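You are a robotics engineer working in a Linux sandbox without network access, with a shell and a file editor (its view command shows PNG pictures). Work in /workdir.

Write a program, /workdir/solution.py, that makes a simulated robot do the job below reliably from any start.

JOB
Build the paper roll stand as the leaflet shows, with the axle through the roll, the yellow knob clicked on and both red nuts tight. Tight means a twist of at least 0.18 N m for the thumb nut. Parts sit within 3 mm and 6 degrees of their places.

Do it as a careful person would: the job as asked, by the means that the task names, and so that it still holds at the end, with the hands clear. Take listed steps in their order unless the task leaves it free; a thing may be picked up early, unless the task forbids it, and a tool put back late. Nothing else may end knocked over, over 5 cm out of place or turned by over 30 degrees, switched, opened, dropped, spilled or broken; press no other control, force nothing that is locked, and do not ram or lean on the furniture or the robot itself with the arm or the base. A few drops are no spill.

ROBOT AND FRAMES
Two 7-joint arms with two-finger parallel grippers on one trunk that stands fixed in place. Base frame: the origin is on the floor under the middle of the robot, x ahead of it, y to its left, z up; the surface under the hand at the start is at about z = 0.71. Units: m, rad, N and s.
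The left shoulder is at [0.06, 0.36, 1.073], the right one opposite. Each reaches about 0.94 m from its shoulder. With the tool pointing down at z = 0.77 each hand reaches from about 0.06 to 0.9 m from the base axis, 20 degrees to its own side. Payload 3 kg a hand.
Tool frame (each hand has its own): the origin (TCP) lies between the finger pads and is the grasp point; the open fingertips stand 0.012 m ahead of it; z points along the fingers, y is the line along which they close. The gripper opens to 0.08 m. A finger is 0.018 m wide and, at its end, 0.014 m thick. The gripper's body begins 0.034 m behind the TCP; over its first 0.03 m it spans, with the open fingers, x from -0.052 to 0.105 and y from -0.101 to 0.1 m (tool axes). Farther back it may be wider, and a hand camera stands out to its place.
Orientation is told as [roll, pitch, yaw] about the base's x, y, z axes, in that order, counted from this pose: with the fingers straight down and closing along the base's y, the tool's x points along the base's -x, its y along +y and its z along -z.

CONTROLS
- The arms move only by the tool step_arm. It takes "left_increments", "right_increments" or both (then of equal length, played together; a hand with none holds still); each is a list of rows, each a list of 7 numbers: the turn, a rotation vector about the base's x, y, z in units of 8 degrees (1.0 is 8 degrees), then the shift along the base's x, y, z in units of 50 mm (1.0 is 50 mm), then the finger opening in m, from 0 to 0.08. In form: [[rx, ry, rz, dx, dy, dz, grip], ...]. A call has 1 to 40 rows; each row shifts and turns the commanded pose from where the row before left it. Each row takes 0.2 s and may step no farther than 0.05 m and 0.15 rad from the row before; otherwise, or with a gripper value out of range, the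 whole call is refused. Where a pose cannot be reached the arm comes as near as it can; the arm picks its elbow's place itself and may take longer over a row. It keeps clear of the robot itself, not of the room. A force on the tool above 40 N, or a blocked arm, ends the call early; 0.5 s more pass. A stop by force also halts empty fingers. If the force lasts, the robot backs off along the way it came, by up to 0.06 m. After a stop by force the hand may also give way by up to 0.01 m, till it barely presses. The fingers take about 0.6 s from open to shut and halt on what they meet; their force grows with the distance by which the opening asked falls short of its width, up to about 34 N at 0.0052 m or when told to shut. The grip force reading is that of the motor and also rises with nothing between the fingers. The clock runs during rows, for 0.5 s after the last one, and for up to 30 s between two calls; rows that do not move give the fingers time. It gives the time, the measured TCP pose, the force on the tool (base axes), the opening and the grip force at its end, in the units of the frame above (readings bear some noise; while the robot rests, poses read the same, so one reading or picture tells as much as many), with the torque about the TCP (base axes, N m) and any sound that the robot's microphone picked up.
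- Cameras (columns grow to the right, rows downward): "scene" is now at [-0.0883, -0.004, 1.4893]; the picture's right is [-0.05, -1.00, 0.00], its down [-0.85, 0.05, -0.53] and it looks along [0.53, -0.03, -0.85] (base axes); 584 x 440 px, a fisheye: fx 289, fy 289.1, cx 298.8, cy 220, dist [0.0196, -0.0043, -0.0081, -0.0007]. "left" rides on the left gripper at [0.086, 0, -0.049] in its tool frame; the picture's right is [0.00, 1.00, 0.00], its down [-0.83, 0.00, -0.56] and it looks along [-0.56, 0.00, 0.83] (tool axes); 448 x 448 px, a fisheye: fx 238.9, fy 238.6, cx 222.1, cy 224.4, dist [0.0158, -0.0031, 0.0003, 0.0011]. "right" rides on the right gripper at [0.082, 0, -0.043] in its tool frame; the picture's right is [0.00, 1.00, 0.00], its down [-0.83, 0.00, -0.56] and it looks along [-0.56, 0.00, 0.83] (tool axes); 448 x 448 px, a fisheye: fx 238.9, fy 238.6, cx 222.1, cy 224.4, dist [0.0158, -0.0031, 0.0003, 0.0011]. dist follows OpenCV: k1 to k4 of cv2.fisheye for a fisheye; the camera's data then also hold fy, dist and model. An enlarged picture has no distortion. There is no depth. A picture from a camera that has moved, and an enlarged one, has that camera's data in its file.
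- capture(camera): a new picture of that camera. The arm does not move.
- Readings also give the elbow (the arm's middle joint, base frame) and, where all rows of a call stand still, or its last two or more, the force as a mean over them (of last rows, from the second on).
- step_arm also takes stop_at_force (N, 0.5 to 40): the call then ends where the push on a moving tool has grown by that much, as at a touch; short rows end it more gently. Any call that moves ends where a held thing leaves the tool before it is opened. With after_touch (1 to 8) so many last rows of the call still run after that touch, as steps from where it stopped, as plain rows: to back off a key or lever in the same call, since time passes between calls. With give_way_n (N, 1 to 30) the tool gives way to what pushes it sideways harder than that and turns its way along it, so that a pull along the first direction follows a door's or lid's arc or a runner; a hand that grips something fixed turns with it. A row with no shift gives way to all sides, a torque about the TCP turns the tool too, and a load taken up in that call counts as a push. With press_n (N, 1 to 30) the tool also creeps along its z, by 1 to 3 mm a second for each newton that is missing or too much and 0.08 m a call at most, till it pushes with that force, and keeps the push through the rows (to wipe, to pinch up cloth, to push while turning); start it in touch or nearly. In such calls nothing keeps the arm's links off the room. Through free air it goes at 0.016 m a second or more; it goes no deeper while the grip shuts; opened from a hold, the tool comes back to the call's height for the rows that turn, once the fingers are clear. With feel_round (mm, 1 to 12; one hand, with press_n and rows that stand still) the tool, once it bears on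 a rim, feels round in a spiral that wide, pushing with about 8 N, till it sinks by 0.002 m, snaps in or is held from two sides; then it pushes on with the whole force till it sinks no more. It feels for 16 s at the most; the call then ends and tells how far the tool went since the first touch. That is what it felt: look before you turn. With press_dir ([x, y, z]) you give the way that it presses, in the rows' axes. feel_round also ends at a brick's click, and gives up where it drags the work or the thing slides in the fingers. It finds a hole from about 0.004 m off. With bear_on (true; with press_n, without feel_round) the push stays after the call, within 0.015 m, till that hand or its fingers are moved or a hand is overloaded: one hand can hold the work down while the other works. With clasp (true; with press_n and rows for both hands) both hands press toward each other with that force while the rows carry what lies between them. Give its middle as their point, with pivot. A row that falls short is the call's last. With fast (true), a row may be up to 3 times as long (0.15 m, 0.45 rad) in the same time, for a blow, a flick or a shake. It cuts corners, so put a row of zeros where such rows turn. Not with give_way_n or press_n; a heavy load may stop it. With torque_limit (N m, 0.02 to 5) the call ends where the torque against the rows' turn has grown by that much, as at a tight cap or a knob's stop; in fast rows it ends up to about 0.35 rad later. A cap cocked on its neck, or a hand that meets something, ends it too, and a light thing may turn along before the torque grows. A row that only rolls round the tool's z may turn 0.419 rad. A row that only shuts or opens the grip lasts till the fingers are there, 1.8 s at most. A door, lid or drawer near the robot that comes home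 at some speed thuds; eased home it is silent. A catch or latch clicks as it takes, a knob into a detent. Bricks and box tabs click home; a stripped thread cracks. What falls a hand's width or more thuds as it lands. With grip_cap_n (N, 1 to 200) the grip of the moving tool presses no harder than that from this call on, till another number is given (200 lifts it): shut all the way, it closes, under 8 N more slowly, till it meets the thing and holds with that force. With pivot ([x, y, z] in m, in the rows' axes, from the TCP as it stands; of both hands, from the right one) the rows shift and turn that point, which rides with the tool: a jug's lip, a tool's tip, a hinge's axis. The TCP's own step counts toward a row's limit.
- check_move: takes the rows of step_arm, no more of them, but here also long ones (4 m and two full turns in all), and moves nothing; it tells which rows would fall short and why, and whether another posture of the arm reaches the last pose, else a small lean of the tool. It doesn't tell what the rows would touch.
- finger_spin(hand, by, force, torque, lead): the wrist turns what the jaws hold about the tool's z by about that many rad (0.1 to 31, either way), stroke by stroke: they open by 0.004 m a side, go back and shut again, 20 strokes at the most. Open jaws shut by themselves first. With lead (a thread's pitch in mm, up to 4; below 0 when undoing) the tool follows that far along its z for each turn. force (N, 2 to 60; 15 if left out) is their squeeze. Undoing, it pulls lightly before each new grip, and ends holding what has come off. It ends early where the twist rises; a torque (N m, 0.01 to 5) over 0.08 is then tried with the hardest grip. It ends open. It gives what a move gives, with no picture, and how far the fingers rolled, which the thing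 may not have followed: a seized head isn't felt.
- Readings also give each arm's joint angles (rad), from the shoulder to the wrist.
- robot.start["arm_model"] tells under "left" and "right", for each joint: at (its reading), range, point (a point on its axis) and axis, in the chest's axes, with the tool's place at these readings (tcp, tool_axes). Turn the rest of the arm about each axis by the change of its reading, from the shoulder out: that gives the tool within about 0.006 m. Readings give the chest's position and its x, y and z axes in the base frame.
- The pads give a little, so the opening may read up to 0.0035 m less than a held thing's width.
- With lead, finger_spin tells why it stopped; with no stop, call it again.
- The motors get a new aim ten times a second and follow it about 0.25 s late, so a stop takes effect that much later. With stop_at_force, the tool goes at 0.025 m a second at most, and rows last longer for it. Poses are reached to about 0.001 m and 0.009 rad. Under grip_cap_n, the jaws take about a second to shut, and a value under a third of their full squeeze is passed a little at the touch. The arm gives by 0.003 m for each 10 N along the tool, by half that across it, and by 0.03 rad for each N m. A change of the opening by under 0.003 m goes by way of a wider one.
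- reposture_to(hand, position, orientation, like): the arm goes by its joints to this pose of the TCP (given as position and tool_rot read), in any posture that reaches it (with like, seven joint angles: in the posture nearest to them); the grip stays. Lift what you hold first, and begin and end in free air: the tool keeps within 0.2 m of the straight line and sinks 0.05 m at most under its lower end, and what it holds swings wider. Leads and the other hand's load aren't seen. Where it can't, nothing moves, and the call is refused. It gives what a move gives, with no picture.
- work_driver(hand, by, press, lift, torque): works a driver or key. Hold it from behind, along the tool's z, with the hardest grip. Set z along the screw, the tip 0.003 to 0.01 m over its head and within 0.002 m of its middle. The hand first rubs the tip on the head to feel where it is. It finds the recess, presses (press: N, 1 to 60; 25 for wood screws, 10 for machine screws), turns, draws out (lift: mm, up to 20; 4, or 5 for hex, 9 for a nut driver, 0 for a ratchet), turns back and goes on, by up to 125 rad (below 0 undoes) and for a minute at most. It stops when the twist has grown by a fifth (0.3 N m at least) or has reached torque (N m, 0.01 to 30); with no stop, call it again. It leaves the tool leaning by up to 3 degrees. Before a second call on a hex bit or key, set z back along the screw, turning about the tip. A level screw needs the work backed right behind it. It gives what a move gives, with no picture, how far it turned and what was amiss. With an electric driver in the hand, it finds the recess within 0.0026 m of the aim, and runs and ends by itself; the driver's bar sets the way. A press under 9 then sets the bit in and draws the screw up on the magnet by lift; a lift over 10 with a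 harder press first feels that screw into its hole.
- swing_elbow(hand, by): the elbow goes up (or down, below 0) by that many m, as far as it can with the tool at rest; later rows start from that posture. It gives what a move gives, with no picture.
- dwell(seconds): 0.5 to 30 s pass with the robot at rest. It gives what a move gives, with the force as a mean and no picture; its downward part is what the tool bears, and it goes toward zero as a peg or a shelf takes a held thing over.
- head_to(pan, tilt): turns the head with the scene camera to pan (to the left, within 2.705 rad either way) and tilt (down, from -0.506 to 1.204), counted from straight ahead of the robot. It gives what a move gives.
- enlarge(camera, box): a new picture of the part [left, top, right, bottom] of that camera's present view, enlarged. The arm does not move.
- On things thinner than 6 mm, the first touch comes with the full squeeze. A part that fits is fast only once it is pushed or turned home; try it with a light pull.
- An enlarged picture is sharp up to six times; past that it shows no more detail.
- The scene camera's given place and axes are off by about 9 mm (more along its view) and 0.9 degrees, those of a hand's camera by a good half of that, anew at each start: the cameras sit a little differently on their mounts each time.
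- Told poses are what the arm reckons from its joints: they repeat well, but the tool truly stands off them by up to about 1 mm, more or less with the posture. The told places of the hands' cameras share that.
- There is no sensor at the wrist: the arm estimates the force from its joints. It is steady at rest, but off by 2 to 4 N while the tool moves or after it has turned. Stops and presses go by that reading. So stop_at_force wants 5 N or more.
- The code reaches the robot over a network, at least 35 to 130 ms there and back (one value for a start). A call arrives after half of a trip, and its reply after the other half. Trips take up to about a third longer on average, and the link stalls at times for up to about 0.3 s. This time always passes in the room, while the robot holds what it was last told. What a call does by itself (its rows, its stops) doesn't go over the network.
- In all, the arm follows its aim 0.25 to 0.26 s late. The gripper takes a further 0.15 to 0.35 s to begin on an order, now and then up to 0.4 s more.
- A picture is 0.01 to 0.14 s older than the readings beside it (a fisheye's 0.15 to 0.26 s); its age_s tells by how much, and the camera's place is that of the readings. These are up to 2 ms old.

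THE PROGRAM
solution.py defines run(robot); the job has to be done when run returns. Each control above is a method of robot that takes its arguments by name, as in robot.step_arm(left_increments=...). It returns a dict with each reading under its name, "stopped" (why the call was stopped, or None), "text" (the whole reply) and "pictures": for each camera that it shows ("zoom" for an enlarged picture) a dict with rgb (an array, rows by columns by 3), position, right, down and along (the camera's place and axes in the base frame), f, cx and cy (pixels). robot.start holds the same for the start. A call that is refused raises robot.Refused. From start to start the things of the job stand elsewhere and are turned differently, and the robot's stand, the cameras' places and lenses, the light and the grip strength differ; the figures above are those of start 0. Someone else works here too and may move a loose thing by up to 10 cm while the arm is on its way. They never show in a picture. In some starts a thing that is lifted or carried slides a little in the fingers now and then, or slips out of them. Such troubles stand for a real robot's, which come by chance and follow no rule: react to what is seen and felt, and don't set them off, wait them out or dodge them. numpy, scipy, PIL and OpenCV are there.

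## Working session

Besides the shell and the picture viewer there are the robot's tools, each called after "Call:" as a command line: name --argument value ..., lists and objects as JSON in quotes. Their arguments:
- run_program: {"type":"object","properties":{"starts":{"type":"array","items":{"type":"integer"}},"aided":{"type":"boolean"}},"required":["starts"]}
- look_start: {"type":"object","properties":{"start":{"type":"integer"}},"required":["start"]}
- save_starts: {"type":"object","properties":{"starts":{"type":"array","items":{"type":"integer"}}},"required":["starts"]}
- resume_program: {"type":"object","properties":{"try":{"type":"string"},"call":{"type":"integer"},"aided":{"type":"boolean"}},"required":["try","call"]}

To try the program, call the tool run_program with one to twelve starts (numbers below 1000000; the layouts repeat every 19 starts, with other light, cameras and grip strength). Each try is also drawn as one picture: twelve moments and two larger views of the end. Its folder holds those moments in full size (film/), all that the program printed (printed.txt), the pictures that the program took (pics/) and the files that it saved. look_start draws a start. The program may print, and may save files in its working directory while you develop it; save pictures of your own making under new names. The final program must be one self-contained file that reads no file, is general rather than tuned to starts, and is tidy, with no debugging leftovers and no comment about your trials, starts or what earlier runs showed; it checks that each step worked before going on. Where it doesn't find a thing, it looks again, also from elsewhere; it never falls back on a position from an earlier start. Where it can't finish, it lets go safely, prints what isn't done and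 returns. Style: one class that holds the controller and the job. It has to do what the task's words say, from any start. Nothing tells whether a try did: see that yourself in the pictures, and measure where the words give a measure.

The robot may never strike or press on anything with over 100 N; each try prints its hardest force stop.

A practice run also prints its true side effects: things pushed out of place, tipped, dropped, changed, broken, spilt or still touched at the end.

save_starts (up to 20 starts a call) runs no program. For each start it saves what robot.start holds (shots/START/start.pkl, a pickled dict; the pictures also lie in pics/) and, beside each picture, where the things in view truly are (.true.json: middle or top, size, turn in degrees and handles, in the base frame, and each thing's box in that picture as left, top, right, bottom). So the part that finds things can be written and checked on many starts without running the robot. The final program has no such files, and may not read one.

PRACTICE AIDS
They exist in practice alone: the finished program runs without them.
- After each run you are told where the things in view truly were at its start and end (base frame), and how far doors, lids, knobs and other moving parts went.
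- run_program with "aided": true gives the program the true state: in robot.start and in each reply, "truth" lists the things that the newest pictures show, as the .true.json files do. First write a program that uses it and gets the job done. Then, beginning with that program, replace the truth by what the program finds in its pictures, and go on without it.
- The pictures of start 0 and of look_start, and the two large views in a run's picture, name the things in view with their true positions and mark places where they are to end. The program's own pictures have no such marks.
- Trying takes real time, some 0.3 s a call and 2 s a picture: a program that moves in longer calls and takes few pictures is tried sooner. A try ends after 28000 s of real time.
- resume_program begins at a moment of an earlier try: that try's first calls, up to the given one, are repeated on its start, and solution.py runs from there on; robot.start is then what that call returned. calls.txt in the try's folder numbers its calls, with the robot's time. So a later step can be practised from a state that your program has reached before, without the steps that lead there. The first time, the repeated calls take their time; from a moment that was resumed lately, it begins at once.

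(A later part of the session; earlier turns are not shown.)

Call:
run_program --starts '[3,5,8,9,11,12,13,14,15,16,17,18]'

```text
start 3: the program ran to its end; ended at 686 s after 447 calls; force stops 0; side effects: none; picture: runs/028_start3/film.png
truly, at the start (base frame, m): roll stand board middle [0.41, 0.107, 0.731], turned 75.0 degrees; forked side piece middle [0.465, -0.163, 0.72], turned -110.0 degrees; forked side piece middle [0.482, -0.251, 0.72], turned -110.0 degrees; wooden axle middle [0.36, 0.489, 0.729], turned 178.0 degrees; drawing paper roll middle [0.428, 0.487, 0.742], turned 178.0 degrees; pen ledge middle [0.579, 0.229, 0.725], turned 85.0 degrees; paper clamp bar middle [0.31, 0.491, 0.726], turned -92.0 degrees; thumb nut middle [0.361, -0.295, 0.722], turned -97.0 degrees; thumb nut middle [0.276, -0.119, 0.718], turned 146.0 degrees; axle knob middle [0.254, -0.191, 0.72], turned 25.0 degrees; large black parts tray middle [0.434, 0.487, 0.719], turned -92.0 degrees; roll stand leaflet middle [0.737, 0.495, 0.843], turned -89.0 degrees; small black parts tray middle [0.436, -0.212, 0.715], turned -82.0 degrees; pine green marker cap middle [0.737, -0.191, 0.826], turned -74.0 degrees; emerald green marker cap middle [0.683, -0.047, 0.716], turned -77.0 degrees; salmon marker cap middle [0.749, -0.18, 0.829], turned -101.0 degrees
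truly, at the end (base frame, m): roll stand board middle [0.4, 0.092, 0.731], turned -98.0 degrees; forked side piece middle [0.451, 0.201, 0.769], turned 83.0 degrees; forked side piece middle [0.42, -0.027, 0.769], turned -98.0 degrees; wooden axle middle [0.437, 0.092, 0.775], turned 172.0 degrees; drawing paper roll middle [0.437, 0.09, 0.771], turned 15.0 degrees; pen ledge middle [0.579, 0.229, 0.725], turned 85.0 degrees; paper clamp bar middle [0.311, 0.492, 0.726], turned -92.0 degrees; thumb nut middle [0.361, -0.295, 0.722], turned -97.0 degrees; thumb nut middle [0.276, -0.119, 0.718], turned 146.0 degrees; axle knob middle [0.483, -0.204, 0.724], turned -74.0 degrees; large black parts tray middle [0.435, 0.487, 0.719], turned -92.0 degrees
Trouble: the knob is not where it was.
Trouble: the right hand has no way to get there.
Trouble: the right hand has no way to get there.
Trouble: the right hand has no way to get there.
Trouble: the right hand did not arrive (it fell short).
Trouble: it found no way there; nothing moved.
Trouble: it found no way there; nothing moved.
Not done: the knob, centring the roll, the ledge, the bar, the right nut, the left nut.

start 5: the program ran to its end; ended at 574 s after 334 calls; force stops 0; side effects: none; picture: runs/028_start5/film.png
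truly, at the start (base frame, m): roll stand board middle [0.496, -0.076, 0.731], turned -88.0 degrees; forked side piece middle [0.496, -0.32, 0.72], turned 15.0 degrees; forked side piece middle [0.524, -0.406, 0.72], turned 15.0 degrees; wooden axle middle [0.413, 0.28, 0.729], turned 177.0 degrees; drawing paper roll middle [0.481, 0.277, 0.742], turned 177.0 degrees; pen ledge middle [0.594, 0.293, 0.729], turned 73.0 degrees; paper clamp bar middle [0.363, 0.283, 0.726], turned -93.0 degrees; thumb nut middle [0.371, -0.519, 0.718], turned -127.0 degrees; thumb nut middle [0.351, -0.183, 0.718], turned 144.0 degrees; axle knob middle [0.427, -0.543, 0.72], turned 4.0 degrees; roll stand leaflet middle [0.786, 0.32, 0.843], turned -90.0 degrees; small black parts tray middle [0.473, -0.373, 0.715], turned -75.0 degrees; pine green marker cap middle [0.787, -0.39, 0.826], turned -74.0 degrees; large black parts tray middle [0.487, 0.277, 0.719], turned -93.0 degrees; salmon marker cap middle [0.799, -0.38, 0.829], turned -101.0 degrees; lilac marker cap middle [0.785, -0.431, 0.82], turned 26.0 degrees
truly, at the end (base frame, m): roll stand board middle [0.496, -0.076, 0.731], turned -88.0 degrees; forked side piece middle [0.529, 0.04, 0.769], turned 92.0 degrees; forked side piece middle [0.535, -0.19, 0.769], turned 92.0 degrees; wooden axle middle [0.532, -0.071, 0.775], turned -179.0 degrees; drawing paper roll middle [0.532, -0.078, 0.771], turned 1.0 degrees; pen ledge middle [0.594, 0.293, 0.729], turned 73.0 degrees; paper clamp bar middle [0.363, 0.283, 0.726], turned -93.0 degrees; thumb nut middle [0.371, -0.519, 0.718], turned -127.0 degrees; thumb nut middle [0.351, -0.183, 0.718], turned 144.0 degrees; axle knob middle [0.536, -0.209, 0.775],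 turned 2.0 degrees; small black parts tray middle [0.473, -0.373, 0.715], turned -75.0 degrees
Trouble: a part slipped out of the fingers.
Trouble: the left hand cannot get at the roll.
Trouble: the left hand cannot get at the roll.
Trouble: the left hand cannot get at the roll.
Trouble: the left hand cannot get at the roll.
Trouble: the left hand cannot get at the roll.
Trouble: the left hand cannot get at the roll.
Trouble: the left hand cannot get at the roll.
Not done: centring the roll, the ledge, the bar, the right nut, the left nut.

start 8: the program ran to its end; ended at 898 s after 524 calls; force stops 0; side effects: none; picture: runs/028_start8/film.png
truly, at the start (base frame, m): roll stand board middle [0.503, -0.035, 0.731], turned -127.0 degrees; forked side piece middle [0.514, -0.291, 0.72], turned -1.0 degrees; forked side piece middle [0.517, -0.382, 0.72], turned -1.0 degrees; wooden axle middle [0.444, 0.328, 0.729], turned -176.0 degrees; drawing paper roll middle [0.512, 0.333, 0.742], turned -176.0 degrees; pen ledge middle [0.59, 0.344, 0.729], turned -85.0 degrees; paper clamp bar middle [0.395, 0.325, 0.726], turned -86.0 degrees; thumb nut middle [0.306, -0.358, 0.718], turned 81.0 degrees; thumb nut middle [0.335, -0.265, 0.718], turned 82.0 degrees; axle knob middle [0.308, -0.417, 0.72], turned -124.0 degrees; pine green marker cap middle [0.787, -0.34, 0.826], turned -74.0 degrees; salmon marker cap middle [0.799, -0.33, 0.829], turned -101.0 degrees; lilac marker cap middle [0.785, -0.381, 0.82], turned 26.0 degrees; mint green marker cap middle [0.799, -0.373, 0.823], turned 41.0 degrees; yellow marker cap middle [0.812, -0.322, 0.825], turned -96.0 degrees; large black parts tray middle [0.518, 0.333, 0.719], turned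 -86.0 degrees
truly, at the end (base frame, m): roll stand board middle [0.496, -0.033, 0.731], turned -94.0 degrees; forked side piece middle [0.525, -0.151, 0.769], turned 86.0 degrees; forked side piece middle [0.54, 0.079, 0.769], turned 86.0 degrees; wooden axle middle [0.533, -0.033, 0.775], turned 176.0 degrees; drawing paper roll middle [0.533, -0.036, 0.771], turned 40.0 degrees; pen ledge middle [0.533, -0.036, 0.82], turned -94.0 degrees; paper clamp bar middle [0.394, 0.324, 0.726], turned -86.0 degrees; thumb nut middle [0.306, -0.358, 0.718], turned 81.0 degrees; thumb nut middle [0.335, -0.265, 0.718], turned 82.0 degrees; axle knob middle [0.524, -0.17, 0.775], turned -4.0 degrees; small black parts tray middle [0.477, -0.336, 0.715], turned -91.0 degrees; large black parts tray middle [0.52, 0.331, 0.719], turned -86.0 degrees
Trouble: the left hand met something on its way to the bar.
Trouble: the left hand met something on its way to the bar.
Trouble: the left hand met something on its way to the bar.
Trouble: the left hand met something on its way to the bar.
Trouble: the left hand met something on its way to the bar.
Trouble: the left hand met something on its way to the bar.
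Trouble: the left hand met something on its way to the bar.
Not done: the bar, the right nut, the left nut.

start 9: the program ran to its end; ended at 548 s after 345 calls; force stops 1, the hardest at 41 N; side effects: roll knob is still touched; picture: runs/028_start9/film.png
truly, at the start (base frame, m): roll stand board middle [0.521, 0.015, 0.731], turned -172.0 degrees; forked side piece middle [0.48, -0.332, 0.72], turned -75.0 degrees; forked side piece middle [0.482, -0.422, 0.72], turned -75.0 degrees; wooden axle middle [0.435, 0.353, 0.729], turned 174.0 degrees; drawing paper roll middle [0.503, 0.347, 0.742], turned 174.0 degrees; pen ledge middle [0.638, 0.295, 0.729], turned -101.0 degrees; paper clamp bar middle [0.385, 0.358, 0.726], turned -96.0 degrees; thumb nut middle [0.377, -0.191, 0.718], turned -51.0 degrees; thumb nut middle [0.475, -0.161, 0.718], turned -145.0 degrees; axle knob middle [0.451, -0.221, 0.72], turned 47.0 degrees; roll stand leaflet middle [0.805, 0.365, 0.843], turned -90.0 degrees; large black parts tray middle [0.509, 0.346, 0.719], turned -96.0 degrees; pine green marker cap middle [0.787, -0.34, 0.826], turned -74.0 degrees; salmon marker cap middle [0.799, -0.33, 0.829], turned -101.0 degrees; emerald green marker cap middle [0.733, -0.197, 0.716], turned -77.0 degrees; yellow marker cap middle [0.812, -0.322, 0.825], turned -96.0 degrees
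truly, at the end (base frame, m): roll stand board middle [0.497, -0.008, 0.731], turned -92.0 degrees; forked side piece middle [0.537, 0.106, 0.769], turned 87.0 degrees; forked side piece middle [0.528, -0.124, 0.769], turned 88.0 degrees; wooden axle middle [0.532, -0.008, 0.775], turned 178.0 degrees; drawing paper roll middle [0.533, -0.007, 0.771], turned -2.0 degrees; pen ledge middle [0.639, 0.294, 0.729], turned -101.0 degrees; paper clamp bar middle [0.386, 0.358, 0.726], turned -96.0 degrees; thumb nut middle [0.377, -0.191, 0.718], turned -51.0 degrees; thumb nut middle [0.517, -0.21, 0.718], turned -146.0 degrees; axle knob middle [0.355, -0.561, 1.058], turned 16.0 degrees; small black parts tray middle [0.435, -0.38, 0.715], turned -91.0 degrees; large black parts tray middle [0.51, 0.346, 0.719], turned -96.0 degrees
Trouble: the nut2 is not where it was.
Trouble: the right hand did not arrive (it fell short).
Trouble: it found no way there; nothing moved.
Trouble: it found no way there; nothing moved.
Trouble: it found no way there; nothing moved.
Trouble: it found no way there; nothing moved.
Trouble: it found no way there; nothing moved.
Trouble: it found no way there; nothing moved.
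Trouble: the right hand did not arrive (stopped in row 9 (right hand): the force on the tool passed its limit at 41 N (the readings are from after the stop); the commanded pose is now the measured one).
Trouble: it found no way there; nothing moved.
Trouble: it found no way there; nothing moved.
Trouble: it found no way there; nothing moved.
Trouble: it found no way there; nothing moved.
Trouble: it found no way there; nothing moved.
Trouble: it found no way there; nothing moved.
Not done: the knob, centring the roll, the ledge, the bar, the right nut, the left nut.

start 11: the program ran to its end; ended at 1413 s after 783 calls; force stops 0; side effects: none; picture: runs/028_start11/film.png
truly, at the start (base frame, m): roll stand board middle [0.707, 0.017, 0.731], turned 167.0 degrees; forked side piece middle [0.72, -0.291, 0.72], turned 26.0 degrees; forked side piece middle [0.732, -0.38, 0.72], turned 26.0 degrees; wooden axle middle [0.6, 0.322, 0.729], turned -177.0 degrees; drawing paper roll middle [0.668, 0.326, 0.742], turned -177.0 degrees; pen ledge middle [0.819, 0.387, 0.729], turned 88.0 degrees; paper clamp bar middle [0.551, 0.319, 0.726], turned -87.0 degrees; thumb nut middle [0.677, -0.162, 0.718], turned 154.0 degrees; thumb nut middle [0.557, -0.184, 0.718], turned -154.0 degrees; axle knob middle [0.602, -0.405, 0.724], turned -84.0 degrees; large black parts tray middle [0.674, 0.327, 0.719], turned -87.0 degrees; small black parts tray middle [0.688, -0.339, 0.715], turned -85.0 degrees; roll stand leaflet middle [0.998, 0.365, 0.843], turned -91.0 degrees; pine green marker cap middle [0.987, -0.34, 0.826], turned -74.0 degrees
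truly, at the end (base frame, m): roll stand board middle [0.59, -0.034, 0.731], turned -107.0 degrees; forked side piece middle [0.657, 0.066, 0.769], turned 73.0 degrees; forked side piece middle [0.592, -0.154, 0.769], turned -107.0 degrees; wooden axle middle [0.625, -0.042, 0.775], turned 163.0 degrees; drawing paper roll middle [0.625, -0.043, 0.771], turned 36.0 degrees; pen ledge middle [0.624, -0.044, 0.82], turned 73.0 degrees; paper clamp bar middle [0.541, -0.02, 0.735], turned -107.0 degrees; thumb nut middle [0.576, 0.101, 0.748], turned -118.0 degrees; thumb nut middle [0.504, -0.139, 0.748], turned -172.0 degrees; axle knob middle [0.586, -0.174, 0.775], turned -17.0 degrees
Trouble: the fork2 is not where it was.
Trouble: the fork2 is not where it was.
Trouble: the bar does not come to lie right.
The stand is built.

start 12: the program ran to its end; ended at 680 s after 361 calls; force stops 0; side effects: roll long tray tipped; roll long tray on the floor; roll bar on the floor; picture: runs/028_start12/film.png
truly, at the start (base frame, m): roll stand board middle [0.574, 0.022, 0.731], turned -98.0 degrees; forked side piece middle [0.656, -0.223, 0.72], turned 27.0 degrees; forked side piece middle [0.658, -0.313, 0.72], turned 27.0 degrees; wooden axle middle [0.581, 0.379, 0.729], turned -174.0 degrees; drawing paper roll middle [0.649, 0.387, 0.742], turned -174.0 degrees; pen ledge middle [0.774, 0.302, 0.729], turned -103.0 degrees; paper clamp bar middle [0.532, 0.374, 0.726], turned -84.0 degrees; thumb nut middle [0.486, -0.412, 0.718], turned -87.0 degrees; thumb nut middle [0.6, -0.452, 0.718], turned -153.0 degrees; axle knob middle [0.57, -0.327, 0.724], turned -149.0 degrees; small black parts tray middle [0.619, -0.267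, 0.715], turned -91.0 degrees; large black parts tray middle [0.655, 0.388, 0.719], turned -84.0 degrees; emerald green marker cap middle [0.883, -0.147, 0.716], turned -77.0 degrees; roll stand leaflet middle [0.96, 0.41, 0.843], turned -92.0 degrees; emerald green marker middle [0.895, -0.2, 0.716], turned -79.0 degrees; pine green marker cap middle [0.937, -0.29, 0.826], turned -74.0 degrees
truly, at the end (base frame, m): roll stand board middle [0.612, 0.377, 0.731], turned -84.0 degrees; forked side piece middle [0.636, 0.495, 0.769], turned 96.0 degrees; forked side piece middle [0.66, 0.267, 0.769], turned 96.0 degrees; wooden axle middle [0.643, 0.413, 0.767], turned 174.0 degrees; drawing paper roll middle [0.646, 0.381, 0.764], turned 23.0 degrees; pen ledge middle [0.812, 1.134, 0.008], turned 69.0 degrees; paper clamp bar middle [0.486, 1.117, 0.005], turned 103.0 degrees; thumb nut middle [0.486, -0.412, 0.718], turned -87.0 degrees; thumb nut middle [0.6, -0.452, 0.718], turned -153.0 degrees; axle knob middle [0.57, -0.327, 0.724], turned -149.0 degrees
Trouble: the axle does not sit in its place.
Trouble: the roll is not where it was.
Trouble: the roll is not where it was.
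Trouble: the roll is not where it was.
Trouble: the roll is not where it was.
Trouble: the roll is not where it was.
Trouble: the roll is not where it was.
Not done: the roll on its axle, the knob, centring the roll, the ledge, the bar, the right nut, the left nut.

start 13: the program ran to its end; ended at 556 s after 312 calls; force stops 0; side effects: none; picture: runs/028_start13/film.png
truly, at the start (base frame, m): roll stand board middle [0.455, -0.045, 0.731], turned -168.0 degrees; forked side piece middle [0.409, -0.3, 0.72], turned 1.0 degrees; forked side piece middle [0.414, -0.39, 0.72], turned 1.0 degrees; wooden axle middle [0.395, 0.311, 0.729], turned -175.0 degrees; drawing paper roll middle [0.463, 0.318, 0.742], turned -175.0 degrees; pen ledge middle [0.553, 0.326, 0.729], turned -85.0 degrees; paper clamp bar middle [0.345, 0.307, 0.726], turned -85.0 degrees; thumb nut middle [0.415, -0.183, 0.718], turned -163.0 degrees; thumb nut middle [0.256, -0.181, 0.718], turned -120.0 degrees; axle knob middle [0.327, -0.197, 0.72], turned 49.0 degrees; pine green marker cap middle [0.737, -0.34, 0.826], turned -74.0 degrees; salmon marker cap middle [0.749, -0.33, 0.829], turned -101.0 degrees; lilac marker cap middle [0.735, -0.381, 0.82], turned 26.0 degrees; yellow marker cap middle [0.762, -0.322, 0.825], turned -96.0 degrees; mint green marker cap middle [0.749, -0.373, 0.823], turned 41.0 degrees; turquoise marker cap middle [0.777, -0.323, 0.825], turned -79.0 degrees
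truly, at the end (base frame, m): roll stand board middle [0.46, -0.039, 0.731], turned -93.0 degrees; forked side piece middle [0.501, 0.074, 0.769], turned 87.0 degrees; forked side piece middle [0.49, -0.156, 0.769], turned 87.0 degrees; wooden axle middle [0.495, -0.039, 0.775], turned 177.0 degrees; drawing paper roll middle [0.496, -0.039, 0.771], turned -3.0 degrees; pen ledge middle [0.553, 0.326, 0.729], turned -85.0 degrees; paper clamp bar middle [0.345, 0.307, 0.726], turned -85.0 degrees; thumb nut middle [0.324, -0.394, 0.722], turned -161.0 degrees; thumb nut middle [0.256, -0.181, 0.718], turned -120.0 degrees; axle knob middle [0.327, -0.197, 0.72], turned 49.0 degrees; small black parts tray middle [0.373, -0.346, 0.715], turned -89.0 degrees; large black parts tray middle [0.469, 0.318, 0.719], turned -85.0 degrees
Trouble: the right hand did not arrive (it fell short).
Trouble: the right hand did not arrive (it fell short).
Trouble: the right hand did not arrive (it fell short).
Trouble: the right hand did not arrive (it fell short).
Trouble: the right hand did not arrive (it fell short).
Trouble: the right hand did not arrive (it fell short).
Trouble: the right hand did not arrive (it fell short).
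Not done: the knob, centring the roll, the ledge, the bar, the right nut, the left nut.

start 14: the program ran to its end; ended at 743 s after 440 calls; force stops 0; side effects: none; picture: runs/028_start14/film.png
truly, at the start (base frame, m): roll stand board middle [0.489, 0.114, 0.731], turned -88.0 degrees; forked side piece middle [0.501, -0.155, 0.72], turned 0.0 degrees; forked side piece middle [0.505, -0.245, 0.72], turned 0.0 degrees; wooden axle middle [0.397, 0.454, 0.729], turned -179.0 degrees; drawing paper roll middle [0.466, 0.455, 0.742], turned -179.0 degrees; pen ledge middle [0.557, 0.456, 0.729], turned -89.0 degrees; paper clamp bar middle [0.348, 0.454, 0.726], turned -89.0 degrees; thumb nut middle [0.318, 0.202, 0.718], turned -113.0 degrees; thumb nut middle [0.515, -0.349, 0.718], turned -110.0 degrees; axle knob middle [0.363, -0.042, 0.72], turned 74.0 degrees; large black parts tray middle [0.472, 0.455, 0.719], turned -89.0 degrees; small black parts tray middle [0.465, -0.2, 0.715], turned -90.0 degrees; roll stand leaflet middle [0.809, 0.503, 0.843], turned -96.0 degrees
truly, at the end (base frame, m): roll stand board middle [0.489, 0.114, 0.731], turned -88.0 degrees; forked side piece middle [0.528, -0.001, 0.769], turned 92.0 degrees; forked side piece middle [0.521, 0.23, 0.769], turned 92.0 degrees; wooden axle middle [0.525, 0.116, 0.775], turned -178.0 degrees; drawing paper roll middle [0.525, 0.115, 0.771], turned 33.0 degrees; pen ledge middle [0.525, 0.115, 0.82], turned -88.0 degrees; paper clamp bar middle [0.351, 0.446, 0.726], turned -89.0 degrees; thumb nut middle [0.318, 0.202, 0.718], turned -113.0 degrees; thumb nut middle [0.515, -0.349, 0.718], turned -110.0 degrees; axle knob middle [0.529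, -0.022, 0.775], turned 2.0 degrees; large black parts tray middle [0.475, 0.45, 0.719], turned -89.0 degrees
Trouble: the left hand met something on its way to the bar.
Trouble: the left hand met something on its way to the bar.
Trouble: the left hand met something on its way to the bar.
Trouble: the left hand met something on its way to the bar.
Trouble: the left hand met something on its way to the bar.
Trouble: the left hand met something on its way to the bar.
Trouble: the left hand met something on its way to the bar.
Not done: the bar, the right nut, the left nut.

start 15: the program ran to its end; ended at 1201 s after 639 calls; force stops 0; side effects: none; picture: runs/028_start15/film.png
truly, at the start (base frame, m): roll stand board middle [0.623, 0.04, 0.731], turned 144.0 degrees; forked side piece middle [0.587, -0.199, 0.72], turned 0.0 degrees; forked side piece middle [0.591, -0.289, 0.72], turned 0.0 degrees; wooden axle middle [0.52, 0.421, 0.729], turned 175.0 degrees; drawing paper roll middle [0.588, 0.416, 0.742], turned 175.0 degrees; pen ledge middle [0.679, 0.408, 0.729], turned -95.0 degrees; paper clamp bar middle [0.471, 0.426, 0.726], turned -95.0 degrees; thumb nut middle [0.416, 0.047, 0.718], turned 153.0 degrees; thumb nut middle [0.559, -0.398, 0.718], turned 30.0 degrees; axle knob middle [0.489, -0.404, 0.72], turned 130.0 degrees; small black parts tray middle [0.55, -0.244, 0.715], turned -90.0 degrees; large black parts tray middle [0.594, 0.415, 0.719], turned -95.0 degrees; pine green marker cap middle [0.887, -0.24, 0.826], turned -74.0 degrees; lilac marker cap middle [0.885, -0.281, 0.82], turned 26.0 degrees; salmon marker cap middle [0.899, -0.23, 0.829], turned -101.0 degrees; mint green marker cap middle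 [0.899, -0.273, 0.823], turned 41.0 degrees
truly, at the end (base frame, m): roll stand board middle [0.613, 0.052, 0.731], turned -94.0 degrees; forked side piece middle [0.657, 0.164, 0.769], turned 86.0 degrees; forked side piece middle [0.641, -0.065, 0.769], turned -94.0 degrees; wooden axle middle [0.649, 0.053, 0.775], turned 176.0 degrees; drawing paper roll middle [0.649, 0.051, 0.771], turned 176.0 degrees; pen ledge middle [0.648, 0.05, 0.82], turned -94.0 degrees; paper clamp bar middle [0.561, 0.056, 0.735], turned -94.0 degrees; thumb nut middle [0.57, 0.18, 0.748], turned 130.0 degrees; thumb nut middle [0.553, -0.069, 0.748], turned -29.0 degrees; axle knob middle [0.64, -0.085, 0.775], turned -4.0 degrees; large black parts tray middle [0.596, 0.415, 0.719], turned -95.0 degrees
Trouble: the left hand met something on its way to the bar.
Trouble: the left hand met something on its way to the bar.
Trouble: the left hand met something on its way to the bar.
Trouble: the fingers did not close on the bar as they should.
The stand is built.

start 16: the program ran to its end; ended at 1124 s after 654 calls; force stops 0; side effects: none; picture: runs/028_start16/film.png
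truly, at the start (base frame, m): roll stand board middle [0.582, -0.009, 0.731], turned -8.0 degrees; forked side piece middle [0.579, -0.296, 0.72], turned 0.0 degrees; forked side piece middle [0.579, -0.386, 0.72], turned -1.0 degrees; wooden axle middle [0.469, 0.328, 0.729], turned -167.0 degrees; drawing paper roll middle [0.536, 0.344, 0.742], turned -167.0 degrees; pen ledge middle [0.628, 0.391, 0.729], turned -71.0 degrees; paper clamp bar middle [0.42, 0.318, 0.726], turned -77.0 degrees; thumb nut middle [0.415, -0.314, 0.718], turned -35.0 degrees; thumb nut middle [0.453, -0.157, 0.718], turned 86.0 degrees; axle knob middle [0.524, -0.167, 0.72], turned -6.0 degrees; pine green marker cap middle [0.837, -0.34, 0.826], turned -74.0 degrees; salmon marker cap middle [0.849, -0.33, 0.829], turned -101.0 degrees; small black parts tray middle [0.541, -0.339, 0.715], turned -92.0 degrees; lilac marker cap middle [0.835, -0.381, 0.82], turned 26.0 degrees; yellow marker cap middle [0.862, -0.322, 0.825], turned -96.0 degrees; mint green marker cap middle [0.849, -0.373, 0.823], turned 41.0 degrees
truly, at the end (base frame, m): roll stand board middle [0.563, -0.042, 0.731], turned -88.0 degrees; forked side piece middle [0.604, -0.156, 0.769], turned 92.0 degrees; forked side piece middle [0.594, 0.074, 0.769], turned 93.0 degrees; wooden axle middle [0.599, -0.039, 0.775], turned -177.0 degrees; drawing paper roll middle [0.598, -0.039, 0.771], turned -177.0 degrees; pen ledge middle [0.599, -0.04, 0.82], turned -88.0 degrees; paper clamp bar middle [0.422, 0.316, 0.726], turned -75.0 degrees; thumb nut middle [0.415, -0.314, 0.718], turned -35.0 degrees; thumb nut middle [0.453, -0.157, 0.718], turned 86.0 degrees; axle knob middle [0.605, -0.177, 0.775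], turned 3.0 degrees
Trouble: the left hand met something on its way to the bar.
Trouble: the left hand met something on its way to the bar.
Trouble: the left hand met something on its way to the bar.
Trouble: the left hand met something on its way to the bar.
Trouble: the left hand met something on its way to the bar.
Trouble: the left hand met something on its way to the bar.
Trouble: the bar does not come to lie right.
Not done: the bar, the right nut, the left nut.

start 17: the program ran to its end; ended at 1291 s after 674 calls; force stops 0; side effects: none; picture: runs/028_start17/film.png
truly, at the start (base frame, m): roll stand board middle [0.607, -0.068, 0.731], turned -88.0 degrees; forked side piece middle [0.595, -0.316, 0.72], turned 2.0 degrees; forked side piece middle [0.601, -0.406, 0.72], turned 2.0 degrees; wooden axle middle [0.533, 0.352, 0.729], turned 173.0 degrees; drawing paper roll middle [0.601, 0.344, 0.742], turned 173.0 degrees; pen ledge middle [0.707, 0.279, 0.729], turned -104.0 degrees; paper clamp bar middle [0.484, 0.359, 0.726], turned -97.0 degrees; thumb nut middle [0.403, -0.254, 0.718], turned -97.0 degrees; thumb nut middle [0.472, -0.145, 0.718], turned 141.0 degrees; axle knob middle [0.424, -0.009, 0.72], turned 38.0 degrees; large black parts tray middle [0.607, 0.343, 0.719], turned -97.0 degrees; pine green marker cap middle [0.887, -0.341, 0.826], turned -74.0 degrees; salmon marker cap middle [0.899, -0.33, 0.829], turned -101.0 degrees; small black parts tray middle [0.56, -0.362, 0.715], turned -88.0 degrees; lilac marker cap middle [0.885, -0.381, 0.82], turned 26.0 degrees; yellow marker cap middle [0.912, -0.322, 0.825], turned -96.0 degrees
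truly, at the end (base frame, m): roll stand board middle [0.583, -0.045, 0.731], turned -91.0 degrees; forked side piece middle [0.616, -0.16, 0.769], turned 89.0 degrees; forked side piece middle [0.621, 0.07, 0.769], turned 89.0 degrees; wooden axle middle [0.618, -0.041, 0.775], turned 179.0 degrees; drawing paper roll middle [0.618, -0.045, 0.771], turned 179.0 degrees; pen ledge middle [0.618, -0.045, 0.82], turned -91.0 degrees; paper clamp bar middle [0.531, -0.044, 0.735], turned -91.0 degrees; thumb nut middle [0.529, -0.169, 0.748], turned -94.0 degrees; thumb nut middle [0.533, 0.081, 0.748], turned 75.0 degrees; axle knob middle [0.616, -0.179, 0.775], turned -1.0 degrees; small black parts tray middle [0.56, -0.363, 0.715], turned -88.0 degrees
Trouble: the fork1 is not where it was.
Trouble: the fork1 is not where it was.
The stand is built.

start 18: the program ran to its end; ended at 793 s after 435 calls; force stops 0; side effects: none; picture: runs/028_start18/film.png
truly, at the start (base frame, m): roll stand board middle [0.405, -0.039, 0.731], turned 87.0 degrees; forked side piece middle [0.471, -0.302, 0.72], turned 9.0 degrees; forked side piece middle [0.468, -0.392, 0.72], turned 10.0 degrees; wooden axle middle [0.39, 0.349, 0.729], turned 171.0 degrees; drawing paper roll middle [0.457, 0.339, 0.742], turned 171.0 degrees; pen ledge middle [0.547, 0.325, 0.729], turned -99.0 degrees; paper clamp bar middle [0.341, 0.357, 0.726], turned -99.0 degrees; thumb nut middle [0.263, 0.028, 0.718], turned 34.0 degrees; thumb nut middle [0.281, -0.305, 0.718], turned 98.0 degrees; axle knob middle [0.32, -0.38, 0.725], turned 176.0 degrees; small black parts tray middle [0.431, -0.344, 0.715], turned -94.0 degrees; pine green marker cap middle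 [0.737, -0.341, 0.826], turned -74.0 degrees; salmon marker cap middle [0.749, -0.33, 0.829], turned -101.0 degrees; emerald green marker cap middle [0.683, -0.197, 0.716], turned -77.0 degrees; lilac marker cap middle [0.735, -0.381, 0.82], turned 26.0 degrees; yellow marker cap middle [0.762, -0.322, 0.825], turned -96.0 degrees
truly, at the end (base frame, m): roll stand board middle [0.488, 0.007, 0.731], turned -66.0 degrees; forked side piece middle [0.474, 0.127, 0.769], turned 114.0 degrees; forked side piece middle [0.568, -0.083, 0.769], turned -66.0 degrees; wooden axle middle [0.518, 0.027, 0.775], turned -156.0 degrees; drawing paper roll middle [0.519, 0.025, 0.771], turned 24.0 degrees; pen ledge middle [0.547, 0.333, 0.729], turned -99.0 degrees; paper clamp bar middle [0.34, 0.365, 0.726], turned -99.0 degrees; thumb nut middle [0.263, 0.028, 0.718], turned 34.0 degrees; thumb nut middle [0.281, -0.305, 0.718], turned 98.0 degrees; axle knob middle [0.476, -0.396, 0.725], turned -102.0 degrees; large black parts tray middle [0.463, 0.347, 0.719], turned -99.0 degrees
Trouble: the fork2 is not where it was.
Trouble: the axle is not where it was.
Trouble: the axle is not where it was.
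Trouble: the knob is not where it was.
Trouble: the left hand did not arrive (it fell short).
Trouble: the left hand did not arrive (it fell short).
Trouble: the left hand did not arrive (it fell short).
Trouble: the left hand did not arrive (it fell short).
Trouble: the left hand did not arrive (it fell short).
Trouble: the left hand did not arrive (it fell short).
Not done: the knob, centring the roll, the ledge, the bar, the right nut, the left nut.
```

```bash
cd /workdir
for n in 3 9 13 18; do echo "--- $n"; grep -A22 "begin mount_knob" runs/028_start$n/log.txt | grep -E "check:|out of reach|!!|reposture" | cut -c1-400 | head -6; done; echo --- 5; grep -A6 "begin centre_roll" runs/028_start5/log.txt | cut -c1-300; grep -B3 -A8 "slipped" runs/028_start5/log.txt | cut -c1-200; echo --- 12; grep -A32 "begin mount_roll" runs/028_start12/log.txt | tail -18 | cut -c1-260
```

```text
--- 3
 #223 check: right hand would fall short: row 7, 8, 9, 10, 11, 12, 13, 14, 15, 16 (row 7: joint 2, 4 at its end (1 is at the shoulder); short by 0.008 m and 0.017 rad; another posture of the arm reaches the last pose)
 #224 check: right hand would fall short: row 7, 8, 9, 10, 11, 12, 13, 14, 15, 16 (row 7: joint 2, 4 at its end (1 is at the shoulder); short by 0.009 m and 0.017 rad; another posture of the arm reaches the last pose)
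 #225 check: right hand would fall short: row 7, 8, 9, 10, 11, 12, 13, 14, 15, 16 (row 7: joint 2, 4 at its end (1 is at the shoulder); short by 0.005 m and 0.017 rad; another posture of the arm reaches the last pose)
 #226 check: right hand would fall short: row 7, 8, 9, 10, 11, 12, 13, 14, 15, 16 (row 7: joint 2, 4 at its end (1 is at the shoulder); short by 0.006 m and 0.017 rad; another posture of the arm reaches the last pose)
 #227 check: right hand would fall short: row 8, 9, 10, 11, 12, 13, 14, 15, 16, 17 (row 8: joint 2, 4 at its end (1 is at the shoulder); short by 0.013 m and 0.035 rad; another posture of the arm reaches the last pose)
 #228 check: right hand would fall short: row 8, 9, 10, 11, 12, 13, 14, 15, 16 (row 8: joint 2, 4 at its end (1 is at the shoulder); short by 0.039 m and 0.052 rad; another posture of the arm reaches the last pose)
--- 9
 #244 t=447 reposture_to {'hand': 'left'} l [ 356.9  563.2 1060.3] F[0.4 1.  1.1] T[-0.11  0.86 -0.08] o71.3[-0.59 -0.4  -0.01  2.48 -0.    1.33  0.  ] 
 #258 t=474 step_arm {} r [ 475.  -211.8  787.1] F[-2.   0.4 -0.7] T[-0.12 -0.29  0.06] o27.3 right hand out of reach, approached as far as the arm can: row 10 (row 10: joint 1, 3, 6, 7 at its end (1 is at the shoulder); short by 0.005 m and 0.052 rad)
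!! ['mount_knob:1372', 'go:523', 'move:467']
 #261 check: right hand would fall short: row 2, 3, 4, 5, 6, 7, 8, 9, 10, 11, 12, 13 (row 2: joint 1, 6, 7 at its end (1 is at the shoulder); short by 0.029 m and 0.035 rad; another posture of the arm reaches the last pose)
 #262 t=479 step_arm {} r [ 474.1 -212.1  796.5] F[-0.1  1.4 -2.8] T[-0.18 -0.18  0.08] o27.3 right hand out of reach, approached as far as the arm can: row 1 (row 1: joint 1, 3, 6, 7 at its end (1 is at the shoulder); short by 0.021 m and 0.0 rad)
 #264 check: right hand would fall short: row 2, 3, 4, 5, 6, 7, 8, 9, 10, 11, 12 (row 2: joint 1, 6, 7 at its end (1 is at the shoulder); short by 0.029 m and 0.035 rad; another posture of the arm reaches the last pose)
--- 13
 #235 check: right hand would fall short: row 10, 11, 12, 13, 14, 15, 16 (row 10: the arm would meet the robot's body; short by 0.038 m and 0.07 rad; another posture of the arm reaches the last pose)
 #237 t=418 step_arm {} r [ 326.3 -317.7  930.3] F[-0.6  0.6  0.1] T[-0.15 -0.09  0.05] o39.0 right hand out of reach, approached as far as the arm can: row 9 (row 9: the arm would meet the robot's body; short by 0.027 m and 0.035 rad)
!! ['mount_knob:1367', 'fetch:1053', 'take:1023', 'go:523', 'move:467']
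 #245 t=433 reposture_to {'hand': 'right'} r [ 356.9 -563.1 1059.8] F[-0.9  0.7 -0.2] T[-0.22 -0.1  -0.01] o79.4[ 0.02 -0.48 -0.57  2.47 -0.22  1.35  0.22] 
 #247 check: right hand would fall short: row 10, 11, 12, 13, 14, 15, 16 (row 10: the arm would meet the robot's body; short by 0.038 m and 0.07 rad; another posture of the arm reaches the last pose)
 #249 t=440 step_arm {} r [ 326.2 -318.2  930. ] F[-0.2 -0.7 -1.5] T[-0.17 -0.02 -0.08] o39.4 right hand out of reach, approached as far as the arm can: row 9 (row 9: the arm would meet the robot's body; short by 0.028 m and 0.035 rad)
--- 18
 #384 t=686 reposture_to {'hand': 'right'} r [ 356.9 -563.6 1060.4] F[ 0.6 -2.6  1.2] T[ 0.16  0.04 -0.3 ] o39.1[ 0.02 -0.48 -0.57  2.47 -0.22  1.36  0.21] 
 #396 t=712 reposture_to {'hand': 'right'} r [ 356.8 -563.4 1060.2] F[ 0.   0.7 -5.9] T[0.09 0.27 0.02] o27.2[ 0.02 -0.48 -0.56  2.47 -0.22  1.36  0.21] 
!! ['mount_knob:1377', 'measure:1681', 'measure:970']
 #409 t=742 step_arm {} l [ 353.2 -205.9  933.4] F[ 1.8  0.9 -2.7] T[ 0.31 -0.16 -0.17] o70.8 left hand out of reach, approached as far as the arm can: row 1 (row 1: the arm would meet the other arm; short by 0.005 m and 0.0 rad)
 #412 t=746 step_arm {} l [ 353.7 -205.9  933.5] F[ 0.8  0.8 -1.8] T[ 0.29 -0.1   0.02] o70.8 left hand out of reach, approached as far as the arm can: row 1 (row 1: the arm would meet the other arm; short by 0.025 m and 0.0 rad)
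 #415 t=751 step_arm {} l [ 353.7 -205.9  933.5] F[ 1.1  0.7 -1.5] T[ 0.25 -0.13 -0.1 ] o70.8 left hand out of reach, approached as far as the arm can: row 1 (row 1: the arm would meet the other arm; short by 0.025 m and 0.0 rad)
--- 5
== begin centre_roll ()
 meas 80-80 #258 roll 0.89 [2.1 0.7 0.3] [-0.   0.1 -0.2] | board 0.89 [-0.3  0.2 -0.1] [-0.1 -0.3 -0.2]
  seat roll [0.  0.5 0.5] [0.1 0.4 0.1]
!! ['centre_roll:1404', 'grasp:1037']
>>> Trouble: the left hand cannot get at the roll.
== T2 call 259 t=440
recover {'left': None, 'right': None} set()
 #87 t=163 step_arm {'stop_at_force': 9} r [ 502.  -412.   728.9] F[ 1.1 -0.1  0.1] T[-0.06 -0.08 -0.18] o65.0 
 #89 t=167 step_arm {} r [ 497.2 -375.   901.8] F[ 0.4  1.1 -0.1] T[-0.05 -0.02 -0.08] o0.0 stopped in row 8 (right hand): the held thing left the tool; the commanded pose is now the measured one
!! ['mount_fork:1181', 'hand_over:1166', 'go:523', 'move:459', 'play:451']
>>> Trouble: a part slipped out of the fingers.
== T1 call 89 t=167
recover {'left': None, 'right': 'fork2'} set()
 #90 t=170 dwell {'seconds': 2} 
 spot fork2 view 18 [ 408.  -410.2  726.7] [  0.3   1.2 -11.2] 0.91*1.0 0.91*1.0 0.91*1.0 0.91*1.0 0.91*1.0 0.91*1.0 0.90*1.0 0.90*1.0
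 examine fork2 views 19 True [ 409.5 -410.3  721. ] [  0.2   0.  -11. ] 0.86 0.86 0.86 0.86 0.86
 fit 20 #104 v[19, 20] fork2 0.86 [-0. -0. -0.] [-0.  0. -0.] [0.85, 0.87]
recovered {'left': None, 'right': None}
 meas 21-21 #110 fork2 0.86 [ 0.4 -0.1 -0.4] [ 0.  -0.1 -0.1]
--- 12
 meas 56-56 #154 roll 0.89 [ 0.1 -0.2  0.2] [ 0. -0. -0.]
 #155 t=285 step_arm {'stop_at_force': 9} l [634.8 520.7 742.9] F[-1.  -0.5 -1.2] T[ 0.03 -0.04  0.05] o27.0 
 meas 57-57 #159 axle 0.80 [-0.3 -0.3 -2.3] [-0.   0.7 -0.2] | roll 0.86 [-1.9  0.5 -0.8] [0.  0.5 0.1]
 meas 58-58 #165 roll 0.91 [1.3 0.4 0.5] [-0.   0.3 -0. ]
 meas 59-59 #167 roll 0.91 [-1.1  0.1  0.1] [ 0. -0. -0.]
 #169 t=305 step_arm {'stop_at_force': 9} l [651.  372.6 746.5] F[ 0.5 -0.2 -0.1] T[-0.01  0.14  0.21] o67.0 
 meas 60-62 #175 roll 0.46/0.84/0.83 [ 2.5  0.1 -3.4] [ -0.  -11.3   0.2] | board 0.77/0.79 [-0.7 -1.   0.4] [ 0.1  0.1 -0. ]
 meas 63-65 #177 roll 0.83/0.83/0.83 [-0.2  0.  -0.1] [ 0. -0.  0.] | board 0.79/0.80 [-0.1 -0.  -0.2] [-0.1 -0.1  0. ]
 meas 66-68 #180 roll 0.86/0.87/0.86 [-0.6 -0.2  0.2] [-0.  0.  0.] | board 0.81/0.81 [-0.2 -0.1 -0.1] [-0.  -0.1  0.1]
  lined [ 0.56 -0.7  -0.24 -0.84 -0.5  -0.2 ]
 #181 t=325 step_arm {'stop_at_force': 9} l [606.4   4.4 777.5] F[ 0.1  1.3 -0.3] T[-0.04  0.    0.13] o55.4 
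 meas 69-71 #185 roll 0.88/0.88 [ 0.7  0.6 -1.4] [ 0.   0.2 -0. ] | axle 0.23/0.62/0.56 [-2.1  1.1  0.7] [ 0.1 -4.2 -2.7] | board 0.82/0.82 [0.4 0.1 0.4] [ 0.  0. -0.]
  seat axle [0.  1.4 0.4] [ 0.2 -4.3 -2.7]
!! ['mount_roll:1357', 'confirm:1666', 'confirm:989']
>>> Trouble: the axle does not sit in its place.
== T1 call 185 t=328
recover {'left': None, 'right': None} set()
 #186 t=331 dwell {'seconds': 2} 
```

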